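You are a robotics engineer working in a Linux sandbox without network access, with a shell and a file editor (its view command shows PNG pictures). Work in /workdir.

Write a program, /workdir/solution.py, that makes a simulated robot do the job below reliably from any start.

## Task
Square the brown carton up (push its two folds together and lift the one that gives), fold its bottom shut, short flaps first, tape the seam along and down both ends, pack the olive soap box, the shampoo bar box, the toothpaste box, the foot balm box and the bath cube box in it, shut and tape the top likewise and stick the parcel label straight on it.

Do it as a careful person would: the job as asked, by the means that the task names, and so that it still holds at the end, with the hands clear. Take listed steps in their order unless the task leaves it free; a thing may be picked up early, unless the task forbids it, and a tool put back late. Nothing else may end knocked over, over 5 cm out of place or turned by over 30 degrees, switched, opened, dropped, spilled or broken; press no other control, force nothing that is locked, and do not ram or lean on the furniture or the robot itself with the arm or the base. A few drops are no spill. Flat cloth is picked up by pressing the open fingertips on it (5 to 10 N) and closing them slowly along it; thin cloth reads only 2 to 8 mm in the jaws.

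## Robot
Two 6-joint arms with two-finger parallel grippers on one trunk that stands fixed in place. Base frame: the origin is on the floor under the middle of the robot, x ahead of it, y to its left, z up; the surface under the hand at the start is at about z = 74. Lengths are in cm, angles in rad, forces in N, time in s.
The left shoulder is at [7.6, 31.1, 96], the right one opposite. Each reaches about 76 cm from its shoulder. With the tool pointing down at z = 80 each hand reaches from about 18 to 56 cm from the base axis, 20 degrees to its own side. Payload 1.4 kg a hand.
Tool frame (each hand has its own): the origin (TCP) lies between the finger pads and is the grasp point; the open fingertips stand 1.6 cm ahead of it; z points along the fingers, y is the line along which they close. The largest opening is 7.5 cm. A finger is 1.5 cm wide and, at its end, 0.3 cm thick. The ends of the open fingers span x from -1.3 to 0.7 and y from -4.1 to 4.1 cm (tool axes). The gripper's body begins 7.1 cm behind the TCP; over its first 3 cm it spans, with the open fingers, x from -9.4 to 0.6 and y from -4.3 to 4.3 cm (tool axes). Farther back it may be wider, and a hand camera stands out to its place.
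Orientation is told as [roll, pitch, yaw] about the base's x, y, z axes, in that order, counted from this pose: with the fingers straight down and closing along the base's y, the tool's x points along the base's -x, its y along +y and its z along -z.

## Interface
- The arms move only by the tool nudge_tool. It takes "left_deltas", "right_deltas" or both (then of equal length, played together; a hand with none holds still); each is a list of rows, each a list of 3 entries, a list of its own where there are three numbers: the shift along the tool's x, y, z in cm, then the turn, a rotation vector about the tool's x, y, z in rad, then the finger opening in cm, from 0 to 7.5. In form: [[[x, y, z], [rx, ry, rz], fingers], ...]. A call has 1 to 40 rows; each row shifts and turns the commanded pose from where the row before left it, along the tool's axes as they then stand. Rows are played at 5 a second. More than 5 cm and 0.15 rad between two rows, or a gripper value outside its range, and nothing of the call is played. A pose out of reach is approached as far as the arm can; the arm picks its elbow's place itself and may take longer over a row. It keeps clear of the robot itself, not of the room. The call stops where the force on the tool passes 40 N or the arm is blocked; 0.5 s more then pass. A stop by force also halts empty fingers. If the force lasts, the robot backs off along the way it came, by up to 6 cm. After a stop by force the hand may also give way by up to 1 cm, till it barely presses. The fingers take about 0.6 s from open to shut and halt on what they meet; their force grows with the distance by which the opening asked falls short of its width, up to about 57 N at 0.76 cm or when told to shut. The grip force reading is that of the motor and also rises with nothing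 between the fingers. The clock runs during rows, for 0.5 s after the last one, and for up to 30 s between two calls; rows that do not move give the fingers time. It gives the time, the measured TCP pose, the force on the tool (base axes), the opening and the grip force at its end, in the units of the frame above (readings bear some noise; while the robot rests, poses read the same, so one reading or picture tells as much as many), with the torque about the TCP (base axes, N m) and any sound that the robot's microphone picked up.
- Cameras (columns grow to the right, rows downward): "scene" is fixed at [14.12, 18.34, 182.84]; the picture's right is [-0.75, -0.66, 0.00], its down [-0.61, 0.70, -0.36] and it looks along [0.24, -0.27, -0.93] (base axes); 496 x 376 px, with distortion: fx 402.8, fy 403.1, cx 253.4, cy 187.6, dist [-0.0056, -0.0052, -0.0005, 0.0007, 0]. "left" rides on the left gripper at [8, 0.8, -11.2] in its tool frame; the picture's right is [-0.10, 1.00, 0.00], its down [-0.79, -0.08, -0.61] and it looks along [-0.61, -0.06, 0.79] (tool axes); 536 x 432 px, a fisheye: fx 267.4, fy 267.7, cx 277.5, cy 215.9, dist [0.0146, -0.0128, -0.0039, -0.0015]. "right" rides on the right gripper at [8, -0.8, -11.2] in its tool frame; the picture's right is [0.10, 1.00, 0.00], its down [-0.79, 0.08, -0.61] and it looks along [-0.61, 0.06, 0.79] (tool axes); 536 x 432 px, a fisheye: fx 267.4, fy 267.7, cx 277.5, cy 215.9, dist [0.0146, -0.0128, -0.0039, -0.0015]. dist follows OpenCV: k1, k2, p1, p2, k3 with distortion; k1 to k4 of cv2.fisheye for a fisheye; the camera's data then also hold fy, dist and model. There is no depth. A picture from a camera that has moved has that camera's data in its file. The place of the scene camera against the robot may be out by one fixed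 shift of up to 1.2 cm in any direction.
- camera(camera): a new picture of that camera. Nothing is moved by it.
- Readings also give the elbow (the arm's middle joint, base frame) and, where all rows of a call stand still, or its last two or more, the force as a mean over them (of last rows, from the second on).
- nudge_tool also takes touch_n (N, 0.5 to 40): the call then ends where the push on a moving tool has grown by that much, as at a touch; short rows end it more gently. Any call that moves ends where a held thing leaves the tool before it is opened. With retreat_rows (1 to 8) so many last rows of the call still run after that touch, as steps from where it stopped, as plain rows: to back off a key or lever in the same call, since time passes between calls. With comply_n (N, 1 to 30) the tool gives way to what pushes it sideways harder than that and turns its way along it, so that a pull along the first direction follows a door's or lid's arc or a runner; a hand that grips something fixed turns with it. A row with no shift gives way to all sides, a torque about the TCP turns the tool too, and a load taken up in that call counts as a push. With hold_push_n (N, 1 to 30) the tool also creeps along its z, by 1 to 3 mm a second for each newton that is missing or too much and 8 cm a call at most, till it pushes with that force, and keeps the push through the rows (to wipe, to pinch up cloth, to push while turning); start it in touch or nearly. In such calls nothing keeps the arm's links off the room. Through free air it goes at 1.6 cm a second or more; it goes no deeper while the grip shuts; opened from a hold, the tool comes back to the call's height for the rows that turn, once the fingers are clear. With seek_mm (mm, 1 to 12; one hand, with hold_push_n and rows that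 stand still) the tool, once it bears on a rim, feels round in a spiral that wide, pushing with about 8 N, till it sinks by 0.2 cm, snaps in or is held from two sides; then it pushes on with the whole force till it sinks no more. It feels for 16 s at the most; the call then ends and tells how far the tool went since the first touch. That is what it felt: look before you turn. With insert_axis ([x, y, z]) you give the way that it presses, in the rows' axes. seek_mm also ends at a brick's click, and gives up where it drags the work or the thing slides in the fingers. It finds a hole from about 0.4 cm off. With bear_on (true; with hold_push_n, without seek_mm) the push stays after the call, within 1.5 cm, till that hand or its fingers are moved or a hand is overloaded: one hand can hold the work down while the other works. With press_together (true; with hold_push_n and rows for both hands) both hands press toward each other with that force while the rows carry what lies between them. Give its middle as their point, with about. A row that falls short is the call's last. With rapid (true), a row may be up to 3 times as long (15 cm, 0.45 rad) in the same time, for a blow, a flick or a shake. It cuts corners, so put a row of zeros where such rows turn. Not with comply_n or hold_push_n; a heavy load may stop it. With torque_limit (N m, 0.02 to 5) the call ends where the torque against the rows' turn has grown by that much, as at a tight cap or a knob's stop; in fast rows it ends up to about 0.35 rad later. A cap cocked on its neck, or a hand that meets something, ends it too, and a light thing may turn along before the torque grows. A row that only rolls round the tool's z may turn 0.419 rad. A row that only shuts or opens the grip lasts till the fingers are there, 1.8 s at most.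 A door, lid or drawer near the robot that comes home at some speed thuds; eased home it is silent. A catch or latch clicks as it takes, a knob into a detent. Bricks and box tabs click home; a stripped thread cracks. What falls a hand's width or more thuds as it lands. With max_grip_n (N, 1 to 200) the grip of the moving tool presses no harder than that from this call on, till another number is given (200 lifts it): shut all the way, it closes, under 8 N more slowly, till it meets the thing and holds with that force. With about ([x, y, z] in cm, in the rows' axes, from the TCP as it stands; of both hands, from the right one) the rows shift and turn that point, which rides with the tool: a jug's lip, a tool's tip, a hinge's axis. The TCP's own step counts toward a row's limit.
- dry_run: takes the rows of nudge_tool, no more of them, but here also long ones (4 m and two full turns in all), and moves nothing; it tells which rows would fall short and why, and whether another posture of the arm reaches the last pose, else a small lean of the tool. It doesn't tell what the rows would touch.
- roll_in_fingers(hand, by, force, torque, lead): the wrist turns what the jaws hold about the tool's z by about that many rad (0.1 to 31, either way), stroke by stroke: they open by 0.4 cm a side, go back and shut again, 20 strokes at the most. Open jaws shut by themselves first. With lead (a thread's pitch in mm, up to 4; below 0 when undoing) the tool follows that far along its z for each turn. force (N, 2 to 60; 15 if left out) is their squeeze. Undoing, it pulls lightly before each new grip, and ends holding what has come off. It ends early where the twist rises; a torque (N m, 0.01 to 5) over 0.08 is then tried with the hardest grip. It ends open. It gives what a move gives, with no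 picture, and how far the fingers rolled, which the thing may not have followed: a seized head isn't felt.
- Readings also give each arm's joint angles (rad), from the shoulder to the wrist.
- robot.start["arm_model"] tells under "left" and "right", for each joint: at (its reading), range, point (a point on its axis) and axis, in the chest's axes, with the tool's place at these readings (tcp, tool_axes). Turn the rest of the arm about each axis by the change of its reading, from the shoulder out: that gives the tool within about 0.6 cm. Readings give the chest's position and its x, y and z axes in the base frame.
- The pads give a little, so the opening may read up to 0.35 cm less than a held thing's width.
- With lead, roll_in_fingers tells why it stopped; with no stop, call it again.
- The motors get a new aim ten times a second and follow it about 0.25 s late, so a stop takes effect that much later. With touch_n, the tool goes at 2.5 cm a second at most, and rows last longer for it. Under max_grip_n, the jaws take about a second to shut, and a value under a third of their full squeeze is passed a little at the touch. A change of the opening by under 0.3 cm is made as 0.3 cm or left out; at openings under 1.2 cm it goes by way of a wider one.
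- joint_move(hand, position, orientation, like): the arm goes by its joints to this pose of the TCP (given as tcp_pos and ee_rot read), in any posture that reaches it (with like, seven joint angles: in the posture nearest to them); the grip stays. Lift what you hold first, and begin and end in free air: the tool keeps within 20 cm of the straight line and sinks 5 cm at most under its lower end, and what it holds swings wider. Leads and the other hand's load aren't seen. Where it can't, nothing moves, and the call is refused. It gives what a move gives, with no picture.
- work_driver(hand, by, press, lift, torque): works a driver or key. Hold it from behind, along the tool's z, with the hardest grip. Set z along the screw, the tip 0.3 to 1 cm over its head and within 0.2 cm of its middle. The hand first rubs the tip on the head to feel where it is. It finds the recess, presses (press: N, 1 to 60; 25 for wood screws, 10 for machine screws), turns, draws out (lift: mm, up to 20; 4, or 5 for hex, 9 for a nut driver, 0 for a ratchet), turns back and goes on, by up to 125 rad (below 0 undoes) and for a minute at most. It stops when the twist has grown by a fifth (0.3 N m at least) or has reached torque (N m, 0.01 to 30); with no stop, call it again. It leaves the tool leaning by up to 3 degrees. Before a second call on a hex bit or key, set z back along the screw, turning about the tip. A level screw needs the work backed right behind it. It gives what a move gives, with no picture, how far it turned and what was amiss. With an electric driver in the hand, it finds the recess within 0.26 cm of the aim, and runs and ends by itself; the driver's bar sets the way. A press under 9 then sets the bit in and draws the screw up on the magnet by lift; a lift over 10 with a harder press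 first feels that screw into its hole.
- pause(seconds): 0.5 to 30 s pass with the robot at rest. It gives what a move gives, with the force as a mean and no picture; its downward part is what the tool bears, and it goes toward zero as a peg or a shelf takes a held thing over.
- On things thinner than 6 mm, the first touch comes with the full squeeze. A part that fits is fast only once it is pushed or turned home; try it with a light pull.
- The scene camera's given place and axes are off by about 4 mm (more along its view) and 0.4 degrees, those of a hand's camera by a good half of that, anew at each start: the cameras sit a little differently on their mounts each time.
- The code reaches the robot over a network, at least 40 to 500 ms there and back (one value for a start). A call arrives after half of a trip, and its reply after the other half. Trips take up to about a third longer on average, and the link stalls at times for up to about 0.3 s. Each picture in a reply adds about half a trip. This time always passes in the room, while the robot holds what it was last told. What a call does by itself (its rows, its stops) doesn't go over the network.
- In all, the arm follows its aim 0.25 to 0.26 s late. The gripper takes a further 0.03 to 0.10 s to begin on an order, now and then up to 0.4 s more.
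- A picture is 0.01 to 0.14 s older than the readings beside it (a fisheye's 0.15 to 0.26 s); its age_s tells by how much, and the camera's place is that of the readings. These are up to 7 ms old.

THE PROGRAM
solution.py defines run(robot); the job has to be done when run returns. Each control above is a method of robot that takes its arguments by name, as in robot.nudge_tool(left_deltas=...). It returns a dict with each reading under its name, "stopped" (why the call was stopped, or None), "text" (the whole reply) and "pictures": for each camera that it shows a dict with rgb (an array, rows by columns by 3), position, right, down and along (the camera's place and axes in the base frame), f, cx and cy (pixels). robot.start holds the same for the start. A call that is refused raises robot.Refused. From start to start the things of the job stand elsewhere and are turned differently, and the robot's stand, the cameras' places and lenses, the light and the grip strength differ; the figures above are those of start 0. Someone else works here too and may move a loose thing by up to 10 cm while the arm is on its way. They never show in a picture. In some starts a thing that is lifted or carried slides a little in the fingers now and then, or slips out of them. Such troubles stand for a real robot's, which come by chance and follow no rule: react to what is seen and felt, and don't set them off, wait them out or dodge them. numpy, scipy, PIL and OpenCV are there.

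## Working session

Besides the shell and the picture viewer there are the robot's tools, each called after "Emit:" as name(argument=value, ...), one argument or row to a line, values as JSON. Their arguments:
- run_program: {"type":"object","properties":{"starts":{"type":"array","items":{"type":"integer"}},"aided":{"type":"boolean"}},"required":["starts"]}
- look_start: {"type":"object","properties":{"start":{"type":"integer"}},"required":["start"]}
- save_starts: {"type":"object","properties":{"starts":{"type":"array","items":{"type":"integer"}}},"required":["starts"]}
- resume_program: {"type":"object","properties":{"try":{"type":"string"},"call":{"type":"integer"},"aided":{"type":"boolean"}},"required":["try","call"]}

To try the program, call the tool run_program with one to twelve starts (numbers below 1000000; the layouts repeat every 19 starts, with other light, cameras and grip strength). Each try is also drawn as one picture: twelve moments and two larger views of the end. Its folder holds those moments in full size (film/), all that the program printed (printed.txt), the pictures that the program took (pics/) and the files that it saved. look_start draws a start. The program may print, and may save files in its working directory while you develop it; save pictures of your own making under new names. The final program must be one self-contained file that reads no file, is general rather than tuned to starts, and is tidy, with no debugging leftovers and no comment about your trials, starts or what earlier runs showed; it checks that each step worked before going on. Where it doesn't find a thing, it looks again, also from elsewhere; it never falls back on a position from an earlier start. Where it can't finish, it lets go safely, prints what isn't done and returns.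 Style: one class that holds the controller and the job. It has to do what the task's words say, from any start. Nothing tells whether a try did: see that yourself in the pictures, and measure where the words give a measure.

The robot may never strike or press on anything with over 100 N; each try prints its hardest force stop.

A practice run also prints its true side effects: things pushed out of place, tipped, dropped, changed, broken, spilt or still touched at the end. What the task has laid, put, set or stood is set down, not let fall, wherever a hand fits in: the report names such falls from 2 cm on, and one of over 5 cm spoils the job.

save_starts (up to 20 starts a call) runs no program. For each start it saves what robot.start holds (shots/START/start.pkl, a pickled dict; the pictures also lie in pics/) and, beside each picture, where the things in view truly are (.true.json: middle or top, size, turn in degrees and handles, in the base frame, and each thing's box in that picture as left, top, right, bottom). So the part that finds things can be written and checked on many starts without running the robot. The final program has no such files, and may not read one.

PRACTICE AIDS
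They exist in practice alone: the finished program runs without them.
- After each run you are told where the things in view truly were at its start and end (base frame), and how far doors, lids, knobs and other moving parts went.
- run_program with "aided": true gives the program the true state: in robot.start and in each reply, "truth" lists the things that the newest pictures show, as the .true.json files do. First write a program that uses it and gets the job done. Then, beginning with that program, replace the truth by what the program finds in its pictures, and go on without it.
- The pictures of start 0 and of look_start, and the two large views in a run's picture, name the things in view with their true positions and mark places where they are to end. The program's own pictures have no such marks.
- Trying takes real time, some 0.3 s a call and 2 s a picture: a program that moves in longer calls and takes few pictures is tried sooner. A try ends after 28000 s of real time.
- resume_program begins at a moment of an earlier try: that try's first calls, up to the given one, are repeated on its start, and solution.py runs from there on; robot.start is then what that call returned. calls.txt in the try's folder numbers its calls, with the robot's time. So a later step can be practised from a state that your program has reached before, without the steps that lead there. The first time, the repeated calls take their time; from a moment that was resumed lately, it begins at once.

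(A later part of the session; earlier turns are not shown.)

```bash
cd /workdir
awk '/^== p4/,0' runs/109_start379/log.txt | cut -c1-200 | head -40; echo ------; awk '/^== turn/,0' runs/109_start338/log.txt | cut -c1-200 | head -60
```

```text
== p4 call 363 t=966
   cpu 141
      top 1 (0.08 0.05)
   SEE[364] (40.6 -0.5 79.3) yaw -42 sh 90 fl (-4 1 -0 0) agree 0.94 sup 0.81 (1.14) | err (0.1 0.3) yaw 0.1 sh -0.1  [45.9, 5.3, 79.2] | exp (-0.0 -0.0) -0 0
   choose pack the toothpaste box [(-1.37, 'left', ((2, -25, 0), 0, 0))]
      clear ['0.3 s1 (9 0 -12)', '0.3 s1 (9 0 -12)', '0.3 s1 (9 0 -12)', '1.8 s1 (9 0 -12)', '3.1 l0 (-0 3 -2)', '5.3 l0 (0 3 1)'] tcp (-3.7 3.0 3.1)
   find[368h] toothpa 0.00/0.98/(-0.4) (37 22 -13) err (0.0 0.2 -0.0)
  T370 picked toothpaste box wall=90 bbf=90 fbf=90 ftf=1 lbf=93 ltf=-2 rbf=93 ([45.9, 5.3, 79.2], -42.0, 90) 
       l: e=(-0.0 0.2 -0.1) f=(-0.6 0.2 1.0) g=3.53 
      still (1.00 0.24)
  T378 set toothpaste box wall=90 bbf=90 fbf=90 ftf=1 lbf=93 rbf=92 ([45.9, 5.3, 79.2], -42.0, 90) 
       l: e=(0.0 0.2 0.4) f=(0.4 0.2 -1.2) g=3.53 
      top 1 (0.08 0.05)
   SEE[382] (40.5 -0.5 79.3) yaw -42 sh 90 fl (-4 1 -0 0) agree 0.92 sup 0.81 (1.13) | err (0.1 0.3) yaw -0.0 sh -0.1  [45.9, 5.3, 79.2] | exp (0.0 0.0) 0 0
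   changed 6.0
   find[386s] toothpa 0.66/0.93/(-0.0) (84 -42 154) err (38.1 -41.9 16.4)
!! TROUBLE p5 386 the toothpaste box is not in the carton | None | pack_box < attempt
Trouble: the toothpaste box is not in the carton.
      top 1 (0.08 0.05)
      top 1 (0.08 0.05)
   SEE[387] (40.6 -0.5 79.3) yaw -42 sh 90 fl (-4 1 -0 0) agree 0.93 sup 0.81 (1.13 1.11 1.07 1.01 1.03 0.92 0.87) | err (0.1 0.3) yaw -0.0 sh -0.1  [45.9, 5.3, 79.2] | exp (-0.0 -0.0) 0 0
   find[387s] gun 0.00/0.99/(0.0) (32 -60 10) err (-0.1 -0.9 -0.5)
   find[387s] toothpa 0.00/0.92/(-0.0) (84 -42 -25) err (38.0 -41.8 16.8)
!! TROUBLE p5 387 there is no way to reach the toothpaste box | None | push_round < fetch < clear_site < pack_box
Trouble: there is no way to reach the toothpaste box.
      top 1 (0.08 0.05)
      top 1 (0.08 0.05)
   SEE[388] (40.5 -0.5 79.3) yaw -42 sh 90 fl (-4 1 -0 0) agree 0.93 sup 0.81 (1.13 1.11 1.08 1.01 1.04 0.93 0.86) | err (0.1 0.3) yaw 0.0 sh -0.1  [45.9, 5.3, 79.2] | exp (0.0 0.0) -0 0
   find[388s] gun 0.00/0.99/(0.0) (32 -60 10) err (-0.1 -0.9 -0.5)
   find[388s] toothpa 0.00/0.91/(-0.0) (83 -42 -25) err (38.0 -41.8 17.0)
!! TROUBLE p5 388 there is no way to reach the toothpaste box | None | push_round < fetch < clear_site < pack_box
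Trouble: there is no way to reach the toothpaste box.
      top 1 (0.08 0.05)
      top 1 (0.08 0.05)
   SEE[389] (40.5 -0.5 79.3) yaw -42 sh 90 fl (-4 0 -0 0) agree 0.93 sup 0.80 (1.13 1.11 1.07 1.02 1.03 0.92 0.87) | err (0.1 0.3) yaw 0.0 sh -0.1  [45.9, 5.3, 79.2] | exp (0.0 0.0) -0 0
   find[389s] gun 0.00/0.99/(0.0) (32 -60 10) err (-0.1 -0.9 -0.5)
   find[389s] toothpa 0.00/0.91/(0.0) (83 -42 -25) err (38.0 -41.8 17.0)
!! TROUBLE p5 389 there is no way to reach the toothpaste box | None | push_round < fetch < clear_site < pack_box
Trouble: there is no way to reach the toothpaste box.
      top 1 (0.08 0.05)
------
== turn call 413 t=1117
   cpu 201
   choose move the foot balm box [(-2.81, 'left', ((1, -55, 0), ((67.0, 0.0, 75.5), 0), 180))]
   find[415h] foot ba 0.00/1.00/(-0.3) (68 -1 62) err (0.9 0.2 1.3)
  T417 picked foot balm box wall=88 bbf=90 fbf=90 ftf=1 rbf=97 ([45.1, 5.5, 79.2], -43.0, 90) 
       l: e=(0.1 -0.2 0.4) f=(-0.4 0.0 -0.4) g=4.93 
   laid[422] foot ba (67 0 64) err (1.1 0.5 2.8)
      top 1 (0.54 0.00)
   SEE[424] (40.1 -0.7 79.3) yaw -41 sh 90 fl (-1 1 0 -1) agree 0.95 sup 0.67 (1.12) | err (0.6 -0.2) yaw 1.5 sh 0.1  [45.1, 5.5, 79.2] | exp (-0.0 0.0) 0 -0
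   choose pack the shampoo bar box [(-1.21, 'left', ((3, -45, 0), 0, 0))]
      clear ['0.8 l1 10', '0.9 l1 (-7 -5 -6)', '0.9 l1 (-7 -5 -6)', '1.0 l1 (-7 -5 -6)', '1.7 l0 (-1 5 -4)', '4.7 s0 (0 -4 1)'] tcp (-7.3 2.6 3.7)
   find[428h] shampoo 0.00/0.86/(-0.4) (57 29 -147) err (-0.7 0.4 3.6)
  T430 picked shampoo bar box wall=88 fbf=90 ftf=1 lbf=97 rbf=97 ([45.1, 5.5, 79.2], -43.0, 90) 
       l: e=(-0.1 -0.1 0.1) f=(-0.7 0.1 0.0) g=5.76 
      top 1 (0.54 0.00)
   SEE[437] (40.0 -0.7 79.3) yaw -41 sh 90 fl (-1 0 1 -0) agree 0.95 sup 0.65 (1.12) | err (0.5 -0.2) yaw 1.6 sh 0.1  [45.1, 5.5, 79.2] | exp (0.1 0.0) -0 -0
   changed 0.0
!! TROUBLE p1 440 the shampoo bar box has slipped out of the fingers | None | play < play < move < pick
Trouble: the shampoo bar box has slipped out of the fingers.
      top 1 (0.54 0.00)
      top 0 (0.35 0.00)
      top -1 (0.55 0.00)
      top 0 (0.42 0.00)
   SEE[441] (40.1 -0.6 79.3) yaw -41 sh 90 fl (-1 1 0 -1) agree 0.95 sup 0.68 (1.12 0.93 0.90 0.93) | err (0.6 -0.1) yaw 1.5 sh 0.1  [45.1, 5.5, 79.2] | exp (-0.1 -0.1) 0 -0
   find[441s] gun 0.00/1.00/(-0.0) (6 -60 -49) err (0.4 -0.8 -0.0)
   find[441s] olive s 0.00/0.85/(-0.0) (63 19 49) err (0.6 0.5 1.1)
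   find[441s] shampoo 0.48/0.94/(0.0) (58 29 -143) err (0.4 0.5 0.3)
   find[441s] toothpa 0.00/1.00/(0.0) (67 10 160) err (0.4 0.6 0.0)
   find[441s] foot ba 0.00/0.93/(-0.0) (66 -0 64) err (0.6 0.3 2.7)
   find[441s] bath cu 0.00/0.91/(-0.0) (53 22 141) err (0.3 0.5 0.9)
      top 1 (0.54 0.00)
   SEE[442] (40.0 -0.6 79.3) yaw -41 sh 90 fl (-1 1 1 -0) agree 0.95 sup 0.65 (1.12) | err (0.5 -0.1) yaw 1.5 sh 0.1  [45.1, 5.5, 79.2] | exp (0.1 0.0) 0 -0
   choose pack the shampoo bar box [(-1.20, 'left', ((0, -50, 0), 0, 0))]
      clear ['0.9 l1 (-7 -5 -6)', '0.9 l1 (-7 -5 -6)', '0.9 l1 (-7 -5 -6)', '1.0 l1 (-7 -5 -6)', '1.7 l0 (-1 5 -6)', '4.7 s0 (0 -4 1)'] tcp (-7.3 2.5 3.7)
   find[446h] shampoo 0.50/0.58/(0.5) (58 30 -140) err (0.5 1.8 3.1)
   find[446h] shampoo 0.00/0.34/(-1.0) (54 27 12) err (-3.2 -1.5 -24.8)
   find[446h] shampoo 0.00/0.61/(0.5) (58 30 -141) err (0.4 1.7 1.8)
   find[446h] shampoo 0.50/0.58/(0.5) (58 30 -140) err (0.5 1.8 3.1)
   find[446h] shampoo 0.00/0.34/(-1.0) (54 27 12) err (-3.2 -1.5 -24.8)
      top 1 (0.54 0.00)
   SEE[450] (40.0 -0.6 79.3) yaw -42 sh 90 fl (-1 1 1 -0) agree 0.95 sup 0.66 (1.12) | err (0.5 -0.2) yaw 1.5 sh 0.1  [45.1, 5.5, 79.2] | exp (-0.0 0.0) 0 -0
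   changed 0.0
!! TROUBLE p1 453 the shampoo bar box is not where it was | None | confirm < pick < pack < pack_box
Trouble: the shampoo bar box is not where it was.
      top 1 (0.54 0.00)
      top 0 (0.35 0.00)
      top -1 (0.56 0.00)
      top 0 (0.42 0.00)
   SEE[454] (40.0 -0.6 79.3) yaw -42 sh 90 fl (-1 1 1 -1) agree 0.95 sup 0.66 (1.12 0.93 0.90 0.93) | err (0.5 -0.1) yaw 1.5 sh 0.2  [45.1, 5.5, 79.2] | exp (0.0 -0.0) -0 -0
   find[454s] gun 0.00/1.00/(-0.0) (6 -60 -49) err (0.4 -0.8 -0.1)
   find[454s] olive s 0.00/0.85/(-0.0) (63 19 49) err (0.6 0.5 0.7)
   find[454s] shampoo 0.00/0.96/(0.0) (58 29 -142) err (0.4 0.5 1.3)
   find[454s] toothpa 0.00/1.00/(0.0) (67 10 160) err (0.4 0.6 0.0)
   find[454s] foot ba 0.00/0.92/(-0.0) (66 -0 64) err (0.5 0.2 2.7)
   find[454s] bath cu 0.00/0.92/(-0.0) (53 22 141) err (0.3 0.5 1.0)
      top 1 (0.56 0.00)
   SEE[455] (40.1 -0.6 79.3) yaw -42 sh 90 fl (-1 1 0 -1) agree 0.95 sup 0.67 (1.12) | err (0.6 -0.1) yaw 1.5 sh 0.2  [45.1, 5.5, 79.2] | exp (-0.0 -0.0) 0 -0
   choose pack the shampoo bar box [(-1.20, 'left', ((0, -50, 0), 0, 0))]
      clear ['0.9 l1 (-7 -5 -6)', '0.9 l1 (-7 -5 -6)', '0.9 l1 (-7 -5 -6)', '1.0 l1 (-7 -5 -6)', '1.7 l0 (-1 5 -6)', '4.7 s0 (0 -4 1)'] tcp (-7.3 2.5 3.7)
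   find[459h] shampoo 0.52/0.56/(0.5) (58 30 -140) err (0.6 1.6 3.1)
```

```bash
cd /workdir; cat src/g_boxes.py
```

```text
    # ---------------------------------------------------------------- the boxes

    @staticmethod
    def box_grip(box, quarter, pitch, offset):
        """The tool's pose at a box, and the box's width between the fingers."""
        x = turned(UP, 90 * quarter) @ box.R[:, 0]
        spot = box.centre + offset * x + (box.half[2] - 0.3) * UP
        return Aim(spot, leaning(x, pitch, x), 7.5), 2 * box.half[1 - quarter % 2]

    @staticmethod
    def before(aim, share):
        """An aim on the way to a grip, from which the hand's camera sees the box."""
        return aim._replace(p=aim.p + share * (2.5 * UP - 5.5 * aim.R[:, 2]))

    @staticmethod
    def as_load(box, aim):
        r = box.half.min()
        spread = [np.linspace(r - half, half - r, int(half / r + 0.99)) for half in box.half]
        centres = (box.centre + np.array(list(itertools.product(*spread))) @ box.R.T - aim.p) @ aim.R
        return Load(np.column_stack([centres, np.full(len(centres), r + 0.2)]), (box.centre - aim.p) @ aim.R, 0.7)

    def box_grips(self, name, hand, loosely=False):
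        """The ways in which a hand can take a box, the best first; loosely, also near its ends."""
        box = self.blocks[name][0]

        def plan(_, *grip):
            aim = self.box_grip(box, *grip)[0]
            return [self.before(aim, 1.0), self.before(aim, 0.5), aim, aim._replace(p=aim.p + 6 * UP)]

        spares = [min(box.half[0] - 1.6, 2.6)] + [min(box.half[0] - 1.1, 4.0)] * loosely
        options = choices(graded((0, 1, 2, 3) if box.half[0] < 3 else (0, 2)), graded(range(-55, 41, 5), -20, 200),
                          graded([0, *spares, *np.negative(spares)], 0, 10))
        return self.ranked(hand, plan, options, (name,), need=0.2, enough=1.0, count=len(options))

    def pick(self, hand, name, grip):
        """Takes a box and lifts it."""
        aim = self.box_grip(self.blocks[name][0], *grip)[0]
        self.travel(**{hand: self.before(aim, 1.0)}, rest=2)
        self.confirm(name, hand)
        if self.sizes[name] != BOXES[name]:
            raise Trouble(f"the {name} stands on edge")
        box = self.blocks[name][0]
        aim, width = self.box_grip(box, *grip)
        self.move(**{hand: [self.before(aim, 0.6), aim]}, step=2.0)
        self.come_down(hand)
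        self.fingers(hand, 0.0, rest=5, max_grip_n=14)
        self.dbg("picked " + name, hand)  #dbg
        if not -0.8 < self.opening(hand) - width < 0.6:
            raise Trouble(f"the {name} is not in the fingers")
        self.held[hand], self.carrying[hand] = self.as_load(box, aim), (name, grip)
        del self.blocks[name]
        out = max(17.5 - corners([box])[:, 0].min(), 0) * AHEAD
        self.move(**{hand: [self.shifted(hand, out + z * UP) for z in (0.7, 6)]}, step=2.0)

    def let_go(self, hand, name, box, gap):
        self.held[hand] = self.carrying[hand] = None
        self.fingers(hand, gap)
        self.blocks[name], self.poses[name] = [box], np.array([*box.centre[:2], bearing(box.R[:, 0])])

    def pack(self, name):
        """Sets a box down at its place in the carton, leaning so that the hand keeps to the carton's middle."""
        hand, box = "left", self.blocks[name][0]
        along, side, inner, roll, height = PLACES[name]
        _, d, across = self.seam()
        floor = np.array([*self.carton.centre[:2], TABLE + 2 * CARD + height])

        def setting(grip, tilt, up, share=1.0, back=0.0):
            aim, width = self.box_grip(box, *grip)
            lying = turned(UP, bearing(d) - bearing(box.R[:, 0]) - 90 * grip[0])
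            turn = turned(d, -side * roll * share) @ turned(across, tilt) @ lying
            low = ((corners([box]) - box.centre) @ turn[2]).min()
            aside = side * (inner + width / 2) * across
            centre = floor + (along - back) * d + share * aside * np.cos(np.radians(1.6 * roll)) + (up - low) * UP
            flat = Block(floor + along * d + aside + box.half[2] * UP, lying @ box.R, box.half)
            return Aim(centre + turn @ (aim.p - box.centre), turn @ aim.R, width + 1.1), flat

        def plan(_, grip, tilt, back):
            return [setting(grip, tilt, *step)[0] for step in
                    ((0.1,), (2, 1, back), (4.5, 1, back), (7.5, 0.75, back), (10.5, 0.5, back), (19.3 - height, 0.3, back))]

        grips = [(-score, option) for score, option, _ in self.box_grips(name, hand) if min(along, option[2]) < 0]
        options = choices(grips, graded((-8, -4, 0, 4, 8, 12), 0, 40), graded((0, -0.8), 0, 10))
        option = self.choose([hand], plan, options, "pack the " + name, ignore=("carton", *BOXES), need=-0.5, enough=3)[1]
        aims = plan(hand, *option)
        print("      clear", [self.nearest(hand, a) for a in aims], "tcp", F([(aims[0].p - floor) @ v for v in (d, across, UP)]))  #dbg
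        self.pick(hand, name, option[0])
        carried = [aim._replace(gap=0.0) for aim in aims]
        self.approach(left=carried[-1])
        for k in (4, 3, 2, 1, 0):
            self.move(left=carried[k], step=2.0)
            high = self.pose(hand)[0][2] - aims[k].p[2]
            if high > 1.6:
                break
        self.dbg("set " + name, hand)  #dbg
        if high > 1.6 and self.pose(hand)[0][2] - aims[0].p[2] > 2.4 + 0.3 * self.tries:
            self.move(left=carried[min(k + 2, 5):], step=2.0)
            raise Trouble(f"the {name} does not go down into the carton")
        if high > 1.0:
            self.move(left=self.shifted(hand, (high - 0.5) * UP))
        self.let_go(hand, name, setting(*option[:2], 0)[1], aims[0].gap)
        self.move(left=[self.shifted(hand, 2.5 * UP), *aims[3:]])

    def contents(self):
        """What shows in the open carton from above: tint and light on a grid at the height of the boxes."""
        view = self.see_carton()
        top, d, across = self.seam()
        if any(self.look_at("left", top - 7 * UP, far, slant=13) for far in (38, 42)):
            view = self.look("left")
        along, aside = np.meshgrid(np.arange(-10.5, 10.6, 0.5), np.arange(-7.0, 7.1, 0.5))
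        pixels = project(view, top - 7 * UP + along[..., None] * d + aside[..., None] * across)
        return np.stack([sampled(layer, pixels) for layer in (view.tint[..., 0], view.tint[..., 1], 0.4 * view.light)], -1)

    @staticmethod
    def lying(name, spot, turn):
        """A box on a spot of the table, turned so far from pointing at the left shoulder."""
        return level_block(*spot[:2], TABLE + BOXES[name][2] / 2, BOXES[name], bearing(spot - SHOULDERS["left"]) + turn)

    def places_for(self, hand, name, within, gone):
        """Where a hand may set a box down, so near to the left shoulder, and what it costs. The left hand keeps off
        the site, the right one within the reach of both."""
        site, far = self.work_room(), {each: np.hypot(*(self.spots - SHOULDERS[each]).T[:2]) for each in SIDE}
        reach = np.maximum(*far.values()) - 45
        if hand == "left":
            reach = np.abs(far[hand] - 42) + 30 * (far[hand] > REACHES[name])

        def cost(k, turn):
            points = outline([self.lying(name, self.spots[k], turn)], 3.0)
            if hand == "left" and min(block_distance(block, points).min() for block in site) < 1.0:
                return np.inf
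            margin, room = self.table_margin(points[points[:, 2] < TABLE + 0.1, :2]), self.room(points, (name, *gone))
            return np.inf if margin < 0.5 or room < 1 else (max(6 - room, 0) ** 2 / 9 + max(6 - margin, 0) / 3 + reach[k] / 12
                                                           + abs(turn) / (60 if far[hand][k] < 58 else 12))

        places = [(cost(k, turn), (tuple(self.spots[k]), turn)) for k in np.flatnonzero(far["left"] < within)
                  for turn in (0, -30, 30, -60, 60)]
        return sorted(place for place in places if place[0] < 10)[:200]

    def free_places(self, hand, name, within=68):
        """The places for a box, each with what it costs to find places for the other boxes after it."""
        site = self.work_room()
        waiting = [other for other in BOXES if hand == "left" and other != name and self.in_the_way(other, site)]
        own = self.places_for(hand, name, within, waiting)
        if not (own and waiting):
            return own[:60]
        names, prices, places = zip(*((each, *place) for each in (name, *waiting)
                                      for place in (own if each == name else self.places_for(hand, each, 68, [name, *waiting]))))
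        grid = np.array([(x, y, TABLE + 1.5) for x in range(15, 80) for y in range(-10, 62)])
        boxes = [self.lying(each, *place) for each, place in zip(names, places)]
        taken = np.float32([block_distance(box, grid) < 0 for box in boxes])
        needed = np.float32([np.any([block_distance(block, grid) < 1 for block in self.room_at(box)], 0) for box in boxes])
        clash = needed @ taken.T + taken @ needed.T > 0
        least = np.inf
        for _ in range(100):
            blocked, total = clash[:len(own)], np.array(prices[:len(own)])
            for other in self.random.permutation(waiting):
                costs = np.where(blocked | (np.array(names) != other), 20, prices)
                best = (costs + self.random.uniform(0, 3, len(prices))).argmin(1)
                blocked, total = blocked | clash[best], total + costs[range(len(own)), best]
            least = np.minimum(least, total)
        return sorted(zip(least, places))[:60]

    @staticmethod
    def room_at(box):
        """The room that a box and the left hand at it take. Where the hand reaches far, its camera hangs low."""
        far = np.hypot(*(box.centre - SHOULDERS["left"])[:2]) > 58
        return [box, box._replace(half=np.array([1.5, 4.3, 1.5])),
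                Block(box.centre - 14.5 * far * box.R[:, 0], box.R, np.full(3, 1.5))]

    def put_aside(self, hand, name, places):
        """Sets a box down at the best of these places."""
        box = level_block(*self.poses[name][:2], TABLE + BOXES[name][2] / 2, BOXES[name], self.poses[name][2])

        def setting(grip, spot, turn, half):
            aim, flat = self.box_grip(box, *grip)[0], self.lying(name, spot, turn + half - 90 * (grip[0] % 2))
            return Aim(flat.centre + flat.R @ box.R.T @ (aim.p - box.centre), flat.R @ box.R.T @ aim.R, 7.5), flat

        def plan(_, grip, place, half):
            aim = setting(grip, *place, half)[0]
            return [aim, aim._replace(p=aim.p + 6 * UP)]

        if self.held[hand]:
            grips = [(0.0, self.carrying[hand][1])]
        else:
            grips = [(-score, option) for score, option, _ in self.box_grips(name, hand, loosely=True)]
        options = choices(grips, places, graded((0, 180)))
        with self.unloaded(hand):
            option = self.choose([hand], plan, options, "move the " + name, ignore=(name,), need=0.3, enough=1.0)[1]
        if not self.held[hand]:
            self.pick(hand, name, option[0])
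        down, over = plan(hand, *option)
        self.travel(**{hand: over._replace(gap=0.0)})
        self.move(**{hand: down._replace(gap=0.0)}, step=2.0)
        self.let_go(hand, name, setting(option[0], *option[1], option[2])[1], 7.5)
        self.move(**{hand: over})
        self.dbg_thing(name, self.poses[name])  #dbg
```

```bash
cd /workdir; cat src/d_see.py
```

```text
    # ---------------------------------------------------------------- seeing

    def look(self, camera):
        """A new picture, with the camera where it is known to be."""
        picture = self.robot.camera(camera=camera)["pictures"][camera]
        balls = []
        for hand in SIDE:
            tool = self.tool_balls(hand, self.opening(hand))
            centres, radii = arm_balls(self.arms[hand], self.read_joints(hand),
                                       tool[tool[:, 0] < 1] if hand == camera else tool)
            balls.append(np.column_stack([centres, radii + (0.25 if hand == camera else 1.5)]))
        view = developed(picture, np.vstack(balls))
        if camera == "scene":
            return view._replace(position=view.position - self.scene_shift)
        (read_p, read_R), (p, R) = chain(AS_READ[camera], self.read_joints(camera))[2:], self.pose(camera)
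        return view._replace(position=p + R @ ((view.position - read_p) @ read_R + self.arms[camera].eye),
                             R=R @ read_R.T @ view.R)

    def screens(self, *but):
        """What may hide a thing or be taken for it."""
        but += CARTON if "flat" in but or "label" in but else ()
        names = ("feeder", "leaflet", "gun", "toothpaste box", "walls", "short flaps", "long flaps")
        return [PLATE] + [block for name in names if name not in but for block in self.blocks.get(name, ())]

    def set_pose(self, name, pose):
        self.poses[name] = np.array(pose, float)
        if name == "flat":
            u = heading(pose[2])
            self.note(on_table(Tube(np.array([*pose[:2], 0.0]), np.column_stack([u, UP, np.cross(u, UP)]), 2.0, False,
                                    (0, 0, 0, 0))))
        else:
            self.blocks[name] = moved(bulk_of(name, self.sizes.get(name)), *pose)

    def refine(self, name, view, pose, wide=1.0, size=None, turn=5.0):
        """Fits a thing's edges to a picture, from this pose on. Tells whether they lie on edges there."""
        size = size or self.sizes.get(name)
        parts = [("white", [SHEET])] if name == "leaflet" else looks_of(name, size)
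        colours, blocks = zip(*((colour, block) for colour, blocks in parts for block in blocks))
        screens = self.screens(name)
        values, rise = [*pose, 0.0], 0.6 if view.lens[3] else 0.01
        for spread in ((0.5 * wide, 0.5 * wide, turn, rise), (0.25 * wide, 0.25 * wide, 0.6 * turn, rise / 2)):
            fit = fit_edges(lambda v: (view, moved(blocks, *v)), colours, values, spread, screens, rounds=3)
            values, pose, support = fit.values, fit.values[:3], fit.support
        if abs(values[3]) > 1.0:
            top = moved(blocks, *values)[-1].centre
            pose[:2] += (onto(view, top, top[2] - 0.8 * values[3]) - top)[:2]
        self.dbg_found(name, view, F(values[3]), support, pose)  #dbg
        shown = min(in_sight(view, outline(moved(blocks, *pose)), [PLATE]).mean() for _, blocks in parts)
        on_robot = block_distance(BODY[0], np.array([*pose[:2], TABLE + 6])) < -3
        if support < {"leaflet": 0.4, "feeder": 0.5}.get(name, 0.65) or shown < 0.25 or on_robot:
            return False
        if name in self.poses and name not in ("gun", "feeder"):
            period = 90 if size and size[0] < size[1] + 0.5 else 180
            pose[2] = self.poses[name][2] + wrapped(pose[2] - self.poses[name][2], period)
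        self.sizes[name] = size
        self.set_pose(name, pose)
        return True

    def find(self, name, view, near=None, reach=16):
        """Looks for a thing on the table in a picture, all over or near a place. Tells whether it is there."""
        screens, found = self.screens(name), []
        yaws = {"gun": range(-120, 240 if self.tries else 91, 10), "feeder": range(-90, 91, 10), "leaflet": range(-70, 71, 5),
                "flat": range(-175, 0, 5)}.get(name, range(0, 180, 10))
        askew = {"leaflet": 22, "feeder": 75}.get(name, 180)
        middle, reach = ((45, -10), 64) if near is None else (near, reach)
        for k, size in enumerate(stances(name)[:3 if self.tries else 1]):
            parts = looks_of(name, size)
            score, *pose = search(view, parts, np.array(middle, float), reach, yaws, screens, askew)
            if np.hypot(*np.subtract(pose[:2], middle)) > 2:
                score, *pose = search(view, parts, np.array(pose[:2]), 5, yaws, screens, askew)
            if name in self.poses:
                unturned = search(view, parts, np.array(pose[:2]), 5, [self.poses[name][2]], screens, askew)
                score, *pose = unturned if unturned[0] > score - 0.04 else (score, *pose)
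            found.append((score - 0.04 * (k > 0), pose, size))
        self.score = max(found)[0]; self.scores = [f[0] for f in found]  #dbg
        least = {"leaflet": 0.15, "gun": 0.55}.get(name, 0.42 if name in BOXES and not view.lens[3] else 0.28)
        return any(score > least and self.refine(name, view, pose, 4.0 if name == "leaflet" else 1.0, size)
                   for score, pose, size in sorted(found, reverse=True))

    def confirm(self, name, camera, turn=5.0):
        """Takes a last look at a thing before the hand goes for it."""
        before, view = self.poses[name], self.look(camera)
        doubtful = self.tries and name in BOXES
        if not (doubtful and self.find(name, view, before[:2], 12) or self.refine(name, view, before, 1.6, None, turn)
                or self.find(name, view, before[:2], 12)):
            raise Trouble(f"the {name} is not where it was")
        if np.linalg.norm((self.poses[name] - before) * [1, 1, 0.1]) > 4:
            raise Trouble(f"the {name} has been moved")

    def locate(self, name, view=None):
        """Finds a thing with the scene camera, or else with the hands' cameras."""
        if view is None:
            self.park()
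            view = self.look("scene")
        if name in self.poses and self.find(name, view, self.poses[name][:2], 12) or self.find(name, view):
            return
        spots = [(38, -55), (55, -48), (20, -55), (60, -30), (42, -10), (24, 5), (62, 0), (28, 28), (55, 25), (42, 45)]
        likely = self.poses.get(name, (42, 25) if name in BOXES else (44, -48))[:2]
        for spot in sorted([likely, *spots], key=lambda spot: np.hypot(*np.subtract(spot, likely))):
            hand = "left" if spot[1] > 0 else "right"
            if self.look_at(hand, np.array([*spot, TABLE]), 34) and self.find(name, self.look(hand), spot, 22):
                return
        raise Trouble(f"the {name} is not to be seen")

    def look_at(self, hand, target, far, like=(180, 10, 0), face=UP, slant=60):
        """Brings a hand's camera to look at a point on a face of something, at no more than that slant and in a posture
        like the given one. Tells whether there is a way to."""
        sight = heading(25 if face[2] else 39) @ [[0, 0, 1], [-1, 0, 0], [0, 0, 0]]

        def axes(*posture):
            return tilted(*posture, unit((target - SHOULDERS[hand]) * [1, 1, 0]))

        def plan(_, *posture):
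            return [fingertip(target - far * axes(*posture) @ sight, axes(*posture), 7.5, None, CAMERA)]

        options = choices(graded(range(0, 360, 30), like[0], 100), graded(range(-30, 61, 15), like[1], 60),
                          graded(range(-50, 51, 25), like[2], 80))
        options = [(cost, posture) for cost, posture in options if -axes(*posture) @ sight @ face > heading(slant)[0]]
        found = self.ranked(hand, plan, options, need=2.0, enough=4.0)
        if found:
            self.travel(**{hand: found[0][2][0]}, rest=2)
        return bool(found)

    def choose_parking(self):
        """Chooses for each arm the posture at rest in which it hides least of the table from the scene camera."""
        view = self.look("scene")
        grid = np.array([(x, y, TABLE + 5) for x in range(20, 75, 5) for y in range(-60, 46, 5)])

        def worth(hand, q):
            centres, radii = arm_balls(self.arms[hand], q, hand_balls(7.5))
            return in_sight(view._replace(balls=np.column_stack([centres, radii + 2.5])), grid).sum() + 3 * q[0]

        for hand in SIDE:
            postures = [np.array([swing, *PARKED[1:]]) for swing in (PARKED[0], -1.6, -1.95, -2.3)]
            self.parked[hand] = max(postures, key=functools.partial(worth, hand))

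    def survey(self):
        """Finds all things, and how the arms and the scene camera are out."""
        self.choose_parking()
        self.park()
        view = self.look("scene")
        names = ("leaflet", "feeder", "gun", "flat", *BOXES)
        missing = [name for name in names if not self.find(name, view)]
        if "flat" in missing:
            self.locate("flat", view)
        shift = np.zeros(3)
        for hand in SIDE:
            shift[:2] += self.calibrate(hand, [name for name in names if name not in missing and name != "leaflet"]) / 2
            self.park(hand)
        self.shift_scene(shift)
        view = self.look("scene")
        for name in names[1:]:
            self.locate(name, view)
        beyond = self.poses["gun"][:2] + 22 * unit(self.poses["gun"][:2] - self.poses["flat"][:2])
        self.table = table_outline(view, [pose[:2] for pose in (*self.poses.values(), beyond)],
                                   self.poses.get("leaflet", [None])[-1])
        grid = np.array([(x, y, TABLE + 1.5) for x in np.arange(22, 71, 2.5) for y in np.arange(-5, 56, 2.5)])
        self.spots = grid[in_sight(view, grid, [PLATE])]

    def shift_scene(self, shift):
        """Takes the scene camera, and all that was measured against it, to be out by so much."""
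        self.scene_shift = self.scene_shift + shift
        for hand in SIDE:
            self.arms[hand] = self.arms[hand]._replace(shoulder=self.arms[hand].shoulder - shift)
            self.aim[hand] = self.aim[hand]._replace(p=self.aim[hand].p - shift)
        for name, pose in self.poses.items():
            self.set_pose(name, pose - shift)

    def calibrate(self, hand, names):
        """Looks at the things in several postures, and works out how the arm differs from its readings.
        Gives how far from its place the scene camera shows the arm's foot."""
        parts = [(colour, block) for name in names if name != "flat" for colour, blocks in looks_of(name)
                 for block in moved(blocks, *self.poses[name])] + [("card", block) for block in panels(self.carton)]
        colours, blocks = zip(*parts)
        side, sightings, errors = SIDE[hand], [], np.zeros(12)

        def arm_with(values):
            """The arm for errors that are counted in their usual sizes. Its tool is near to where it is read."""
            offsets = np.radians([0, 0.4, 0.6, 0, 0, 0] + values[:6] * [0.8, 0.6, 0.6, 3.5, 1.7, 1.7])
            astray = chain(AS_READ[hand], WORKING + offsets)[2] - chain(AS_READ[hand], WORKING)[2]
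            return Arm(side, SHOULDERS[hand] - astray + values[6:9] * [0.9, 1.0, 0.3], offsets, 0.25 * values[9:])

        def misses(values):
            arm, (q, seen_p, seen_R, weights) = arm_with(values), map(np.array, zip(*sightings))
            p, R = chain(arm, q)[2:]
            off = np.hstack([p + R @ arm.eye - seen_p, np.degrees(rotvec(R @ np.swapaxes(seen_R, 1, 2)))])
            off = np.einsum("nij,nj->ni", weights, off)
            return np.append(values, off / (1 + dot(off, off)[:, None] / 16) ** 0.4)

        middle = np.array([*self.carton.centre[:2], TABLE]) + [0, 6 * side, 0]
        for *like, x, y, far in SIGHTINGS:
            if not self.look_at(hand, middle + [x, side * y, 0], far, like):
                continue
            view, (p, R) = self.look(hand), self.pose(hand)
            p = p + R @ self.arms[hand].eye

            def model(values):
                twist, tcp = cv2.Rodrigues(np.radians(values[3:]))[0], p + values[:3]
                balls = np.column_stack([tcp + (view.balls[:, :3] - p) @ twist.T, view.balls[:, 3]])
                return view._replace(position=tcp + twist @ (view.position - p), R=twist @ view.R, balls=balls), blocks

            fit = fit_edges(model, colours, np.zeros(6), [1.0] * 3 + [3.5] * 3, [PLATE], folds=0.3, rounds=7)
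            print("   calibrate", hand, F(fit.values), F(fit.support, 2), fit.count)  #dbg
            if fit.support > 0.6 and fit.count > 80:
                spread = fit.covariance + np.diag([0.12] * 3 + [0.25] * 3) ** 2
                sightings.append((self.read_joints(hand), p + fit.values[:3],
                                  cv2.Rodrigues(np.radians(fit.values[3:]))[0] @ R, np.linalg.inv(np.linalg.cholesky(spread))))
                errors, q = least_squares(misses, errors).x, self.joints(hand)
                self.arms[hand] = arm_with(errors)
                self.aim[hand] = Aim(*chain(self.arms[hand], q)[2:], self.aim[hand].gap, np.zeros(3), TIP)
        if len(sightings) < 4:
            raise Trouble(f"the {hand} hand's camera does not show the things as they are expected")
        print("   offsets", F(errors), "misses", F(np.linalg.norm(misses(errors)[12:].reshape(-1, 6), axis=1)))  #dbg
        return errors[6:8] * [0.9, 1.0]

    def carton_evidence(self):
        """A new picture of the scene camera, what may hide the carton in it, and where it shows the carton."""
        view, screens = self.look("scene"), self.screens(*CARTON, "toothpaste box")
        boxes = [block for name in (*BOXES, "label") if name not in self.packed for block in self.blocks.get(name, ())]
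        evidence = card_evidence(view, screens + boxes)
        if self.carton.shut:
            evidence[ndimage.binary_fill_holes(evidence > 0) & (evidence < 0)] = 0
        return view, screens, evidence

    def approach(self, **aims):
        """Takes hands to the carton, and makes sure that it is still there."""
        self.travel(**aims)
        view, _, evidence = self.carton_evidence()
        here, (best, tube) = match_carton(view, evidence, self.carton, 1.5)[0], match_carton(view, evidence, self.carton, 12)
        print("      still", F([best / max(here, 1), np.linalg.norm(tube.centre - self.carton.centre)], 2))  #dbg
        if best > 1.15 * here and np.linalg.norm(tube.centre - self.carton.centre) > 3:
            raise Trouble("the carton has been moved")

    def see_carton(self, *others):
        """Finds the carton about where it is taken to be or farther off, as it is taken to be or in another shape.
        Its flaps show too poorly from above to be judged by the picture. Gives the picture."""
        self.park()
        view, screens, evidence = self.carton_evidence()
        found, expected = [], self.carton
        for turns, reach, doubt in ((range(-12, 13, 4), 6, 0.0), (range(-90, 90, 6), 25, 0.03)):
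            for shape in (expected, *others):
                tube, support = self.fit_carton(view, evidence, screens, shape, turns, reach)
                agreement = self.carton_agrees(view, evidence, tube)
                odd = max(shape.flaps) < 30 and not self.top_agrees(view, tube)
                unlikely = 0.02 * (shape is not expected) + 0.12 * (shape.R[:2, 2] @ expected.R[:2, 2] < -0.5)
                found.append((agreement + 0.25 * support - doubt - unlikely - 0.2 * odd, agreement, support, tube))
            score, agreement, support, tube = max(found, key=lambda f: f[0])
            if agreement > 0.88 and support > 0.6 and score > 1.02:
                break
        self.dbg_carton(view, expected, tube, support, agreement, [f[0] for f in found])  #dbg
        if agreement < 0.68:
            raise Trouble("the carton is not in a shape that can be made out")
        self.note(on_table(tube._replace(flaps=expected.flaps)))
        return view

    @staticmethod
    def carton_agrees(view, evidence, tube):
        """The share of the carton's picture, as seen or as modelled, in which the two agree."""
        mask = shadow_of(view, panels(tube)) > 0
        regions = ndimage.label(ndimage.binary_opening(evidence > 0.1))[0]
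        seen = np.isin(regions, regions[mask]) & (regions > 0)
        hull = cv2.fillConvexPoly(np.uint8(mask), cv2.convexHull(np.int32(project(view, corners(panels(tube))))), 1)
        seen &= mask | (hull == 0)
        mask &= evidence != 0
        return (mask & seen).sum() / max((mask | seen).sum(), 1)

    @staticmethod
    def top_agrees(view, tube):
        """Whether the carton's top shows what it should: a plain wall, the taped bottom or the way in."""
        blocks, upright = panels(tube), round(tube.R[2, 2])
        middle = tube.centre if upright else max(blocks[:4], key=lambda wall: wall.centre[2]).centre
        along, aside = np.meshgrid(np.arange(-8, 8.1), np.arange(-4, 4.1))
        pixels = project(view, [*middle[:2], corners(blocks)[:, 2].max()] + along[..., None] * tube.R[:, 0]
                         + aside[..., None] * np.cross(UP, tube.R[:, 0]))
        tan, light = sampled(view.tint @ unit(TINTS["tape"]), pixels), sampled(view.light, pixels)
        tape, card = (tan > 0.62) & (light > -0.7), (tan > 0.2) & (light > -0.38)
        print('      top', upright, F([np.mean(tape | card), tape.mean()], 2))  #dbg
        shown = 1 if np.mean(tape | card) < 0.7 else -1 if tape.mean() > 0.15 else 0
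        return shown == upright

    @staticmethod
    def fit_carton(view, evidence, screens, shape, turns, reach):
        """The best fit of the carton, turned by any of these angles and shifted by up to `reach`, and its support."""
        def changed(tube, x=0.0, y=0.0, turn=0.0, shear=0.0, *bends):
            return on_table(tube._replace(centre=tube.centre + [x, y, 0], R=turned(UP, turn) @ tube.R, shear=tube.shear + shear,
                                          flaps=tuple(np.add(tube.flaps, bends or 0))))

        loose = not shape.shut and max(shape.flaps) < 60
        shears = [s for s in range(-24, 25, 8) if 0 < shape.shear + s < 140] if loose else [0]
        _, tube = max((match_carton(view, evidence, changed(shape, 0, 0, turn, shear), reach)
                       for turn in turns for shear in shears), key=lambda found: found[0])
        for scale in (1.0, 0.5):
            spread = scale * np.array([0.6, 0.6, 3.0, 5.0 if loose else 2.5 - 2.4 * tube.shut, *[12.0] * 4])
            fit = fit_edges(lambda v: (view, panels(changed(tube, *v))), ["card"] * 12, np.zeros(8), spread, screens, rounds=3)
            tube = changed(tube, *fit.values)
        return tube, fit.support
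```

```bash
cd /workdir; cat w/see.py | head -20; ls runs/109_start379/pics | tail -12; grep -n "" runs/109_start379/calls.txt | sed -n 364,388p | cut -c1-100; awk '/^== fold2/,0' runs/109_start367/log.txt | cut -c1-200 | tail -42
```

```text
"""see.py cols scale run:call[:x0,y0,x1,y1] ... (run may be left out after the first)"""
from vis import *
ims=[]; run=None
for a in sys.argv[3:]:
    p=a.split(':')
    if '_' in p[0]: run=p.pop(0).replace('_','_start')
    im=cv2.imread(pic_of(run,int(p[0])))
    if len(p)>1: c=[int(v) for v in p[1].split(',')]; im=im[c[1]:c[3],c[0]:c[2]]
    sc=float(sys.argv[2]); im=cv2.resize(im,None,fx=sc,fy=sc,interpolation=cv2.INTER_CUBIC if sc>1 else cv2.INTER_AREA)
    cv2.putText(im,run[-3:]+':'+p[0],(3,14),0,0.5,(0,255,255),1); ims.append(im)
sheet(ims,int(sys.argv[1]))
419_left.json
419_left.png
421_scene.json
421_scene.png
422_scene.json
422_scene.png
423_scene.json
423_scene.png
424_scene.json
424_scene.png
425_scene.json
425_scene.png
364:364 966.6 s camera
365:365 972.8 s nudge_tool
366:366 973.0 s camera
367:367 980.9 s nudge_tool
368:368 981.2 s camera
369:369 983.2 s nudge_tool
370:370 987.9 s nudge_tool
371:371 989.4 s nudge_tool
372:372 993.0 s nudge_tool
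373:373 993.2 s camera
374:374 994.7 s nudge_tool
375:375 996.0 s nudge_tool
376:376 997.2 s nudge_tool
377:377 998.3 s nudge_tool
378:378 999.2 s nudge_tool
379:379 1000.8 s nudge_tool
380:380 1002.9 s nudge_tool
381:381 1008.8 s nudge_tool
382:382 1009.0 s camera
383:383 1015.1 s nudge_tool
384:384 1015.4 s camera
385:385 1020.6 s nudge_tool
386:386 1020.8 s camera
387:387 1022.5 s camera
388:388 1030.4 s camera
== fold2 call 502 t=1340
   cpu 200
   find[503s] gun 0.71/1.00/(-0.0) (41 -50 20) err (0.0 -0.4 -0.7)
   find[505h] gun 0.00/0.91/(0.5) (41 -50 20) err (-0.2 -0.2 -0.7)
  T508 gun wall=89 bbf=90 btf=51 rbf=90 rtf=88 ([44.0, 0.1, 79.2], -34.0, 90) 
       r: e=(-0.2 -0.2 0.2) f=(2.0 0.5 -1.1) g=2.18 
   ** MOVED[510] blue tape gun [41.3, -49.5, 84.5] 20.0 -> [64.8, -34.4, 76.9] 93.0 hand 35
!! TROUBLE tape2 512 the gun has slipped out of the fingers | stopped in row 22 (right hand): the held thing left the tool; the commanded pose is now the measured one | play < play < move < travel
Trouble: the gun has slipped out of the fingers.
      top 1 (0.69 0.00)
   SEE[516] (39.4 -6.2 79.3) yaw -36 sh 90 fl (92 54 94 50) agree 0.96 sup 0.95 (1.20 0.97 1.14 1.16 1.16 1.18 1.17) | err (0.3 -0.0) yaw -0.1 sh 0.1  [43.9, 0.4, 79.2] | exp (0.4 -0.5) 2 -0
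   find[516s] gun 0.65/0.97/(-0.0) (65 -35 93) at (65.2 -34.7 92.7)
   find[517s] gun 0.68/0.97/(0.0) (65 -35 93) at (65.2 -34.8 92.7)
!! TROUBLE tape2 517 there is no way to move the tape gun | None | choose < shift_gun < ready_gun < tape_shut
Trouble: there is no way to move the tape gun.
      top 1 (0.68 0.00)
   SEE[518] (39.4 -6.2 79.3) yaw -36 sh 90 fl (92 55 94 50) agree 0.96 sup 0.94 (1.20 1.11 1.14 1.16 1.16 1.18 1.17) | err (0.3 -0.0) yaw -0.1 sh 0.1  [43.9, 0.4, 79.2] | exp (-0.0 0.0) 0 -0
   find[518s] gun 0.00/0.97/(-0.0) (65 -35 93) at (65.2 -34.7 92.6)
   find[519s] gun 0.68/0.97/(0.0) (65 -35 93) at (65.2 -34.7 92.6)
!! TROUBLE tape2 519 there is no way to move the tape gun | None | choose < shift_gun < ready_gun < tape_shut
Trouble: there is no way to move the tape gun.
      top 1 (0.66 0.00)
   SEE[520] (39.4 -6.2 79.3) yaw -36 sh 90 fl (93 55 93 50) agree 0.96 sup 0.94 (1.20 1.11 1.14 1.16 1.16 1.18 1.16) | err (0.3 -0.0) yaw -0.1 sh 0.1  [43.9, 0.4, 79.2] | exp (0.0 -0.0) -0 -0
   find[520s] gun 0.00/0.97/(0.0) (65 -35 93) at (65.2 -34.7 92.6)
   find[521s] gun 0.68/0.97/(0.0) (65 -35 93) at (65.2 -34.7 92.6)
!! TROUBLE tape2 521 there is no way to move the tape gun | None | choose < shift_gun < ready_gun < tape_shut
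Trouble: there is no way to move the tape gun.
      top 1 (0.67 0.00)
   SEE[522] (39.4 -6.2 79.3) yaw -36 sh 90 fl (93 55 93 50) agree 0.96 sup 0.95 (1.20 1.11 1.14 1.16 1.16 1.18 1.17) | err (0.3 -0.0) yaw -0.1 sh 0.1  [43.9, 0.4, 79.2] | exp (0.0 -0.0) -0 -0
   find[522s] gun 0.00/0.97/(0.0) (65 -35 93) at (65.2 -34.7 92.7)
   find[523s] gun 0.68/0.97/(0.0) (65 -35 93) at (65.2 -34.7 92.6)
!! TROUBLE tape2 523 there is no way to move the tape gun | None | choose < shift_gun < ready_gun < tape_shut
Trouble: there is no way to move the tape gun.
```

```bash
cd /workdir; w/py see.py 3 0.9 109_379:366 384 386 109_338:428 446 109_367:517; ls -la w/m.png
```

```text
-rw-r--r-- 1 agent agent 1491190 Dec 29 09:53 w/m.png
```

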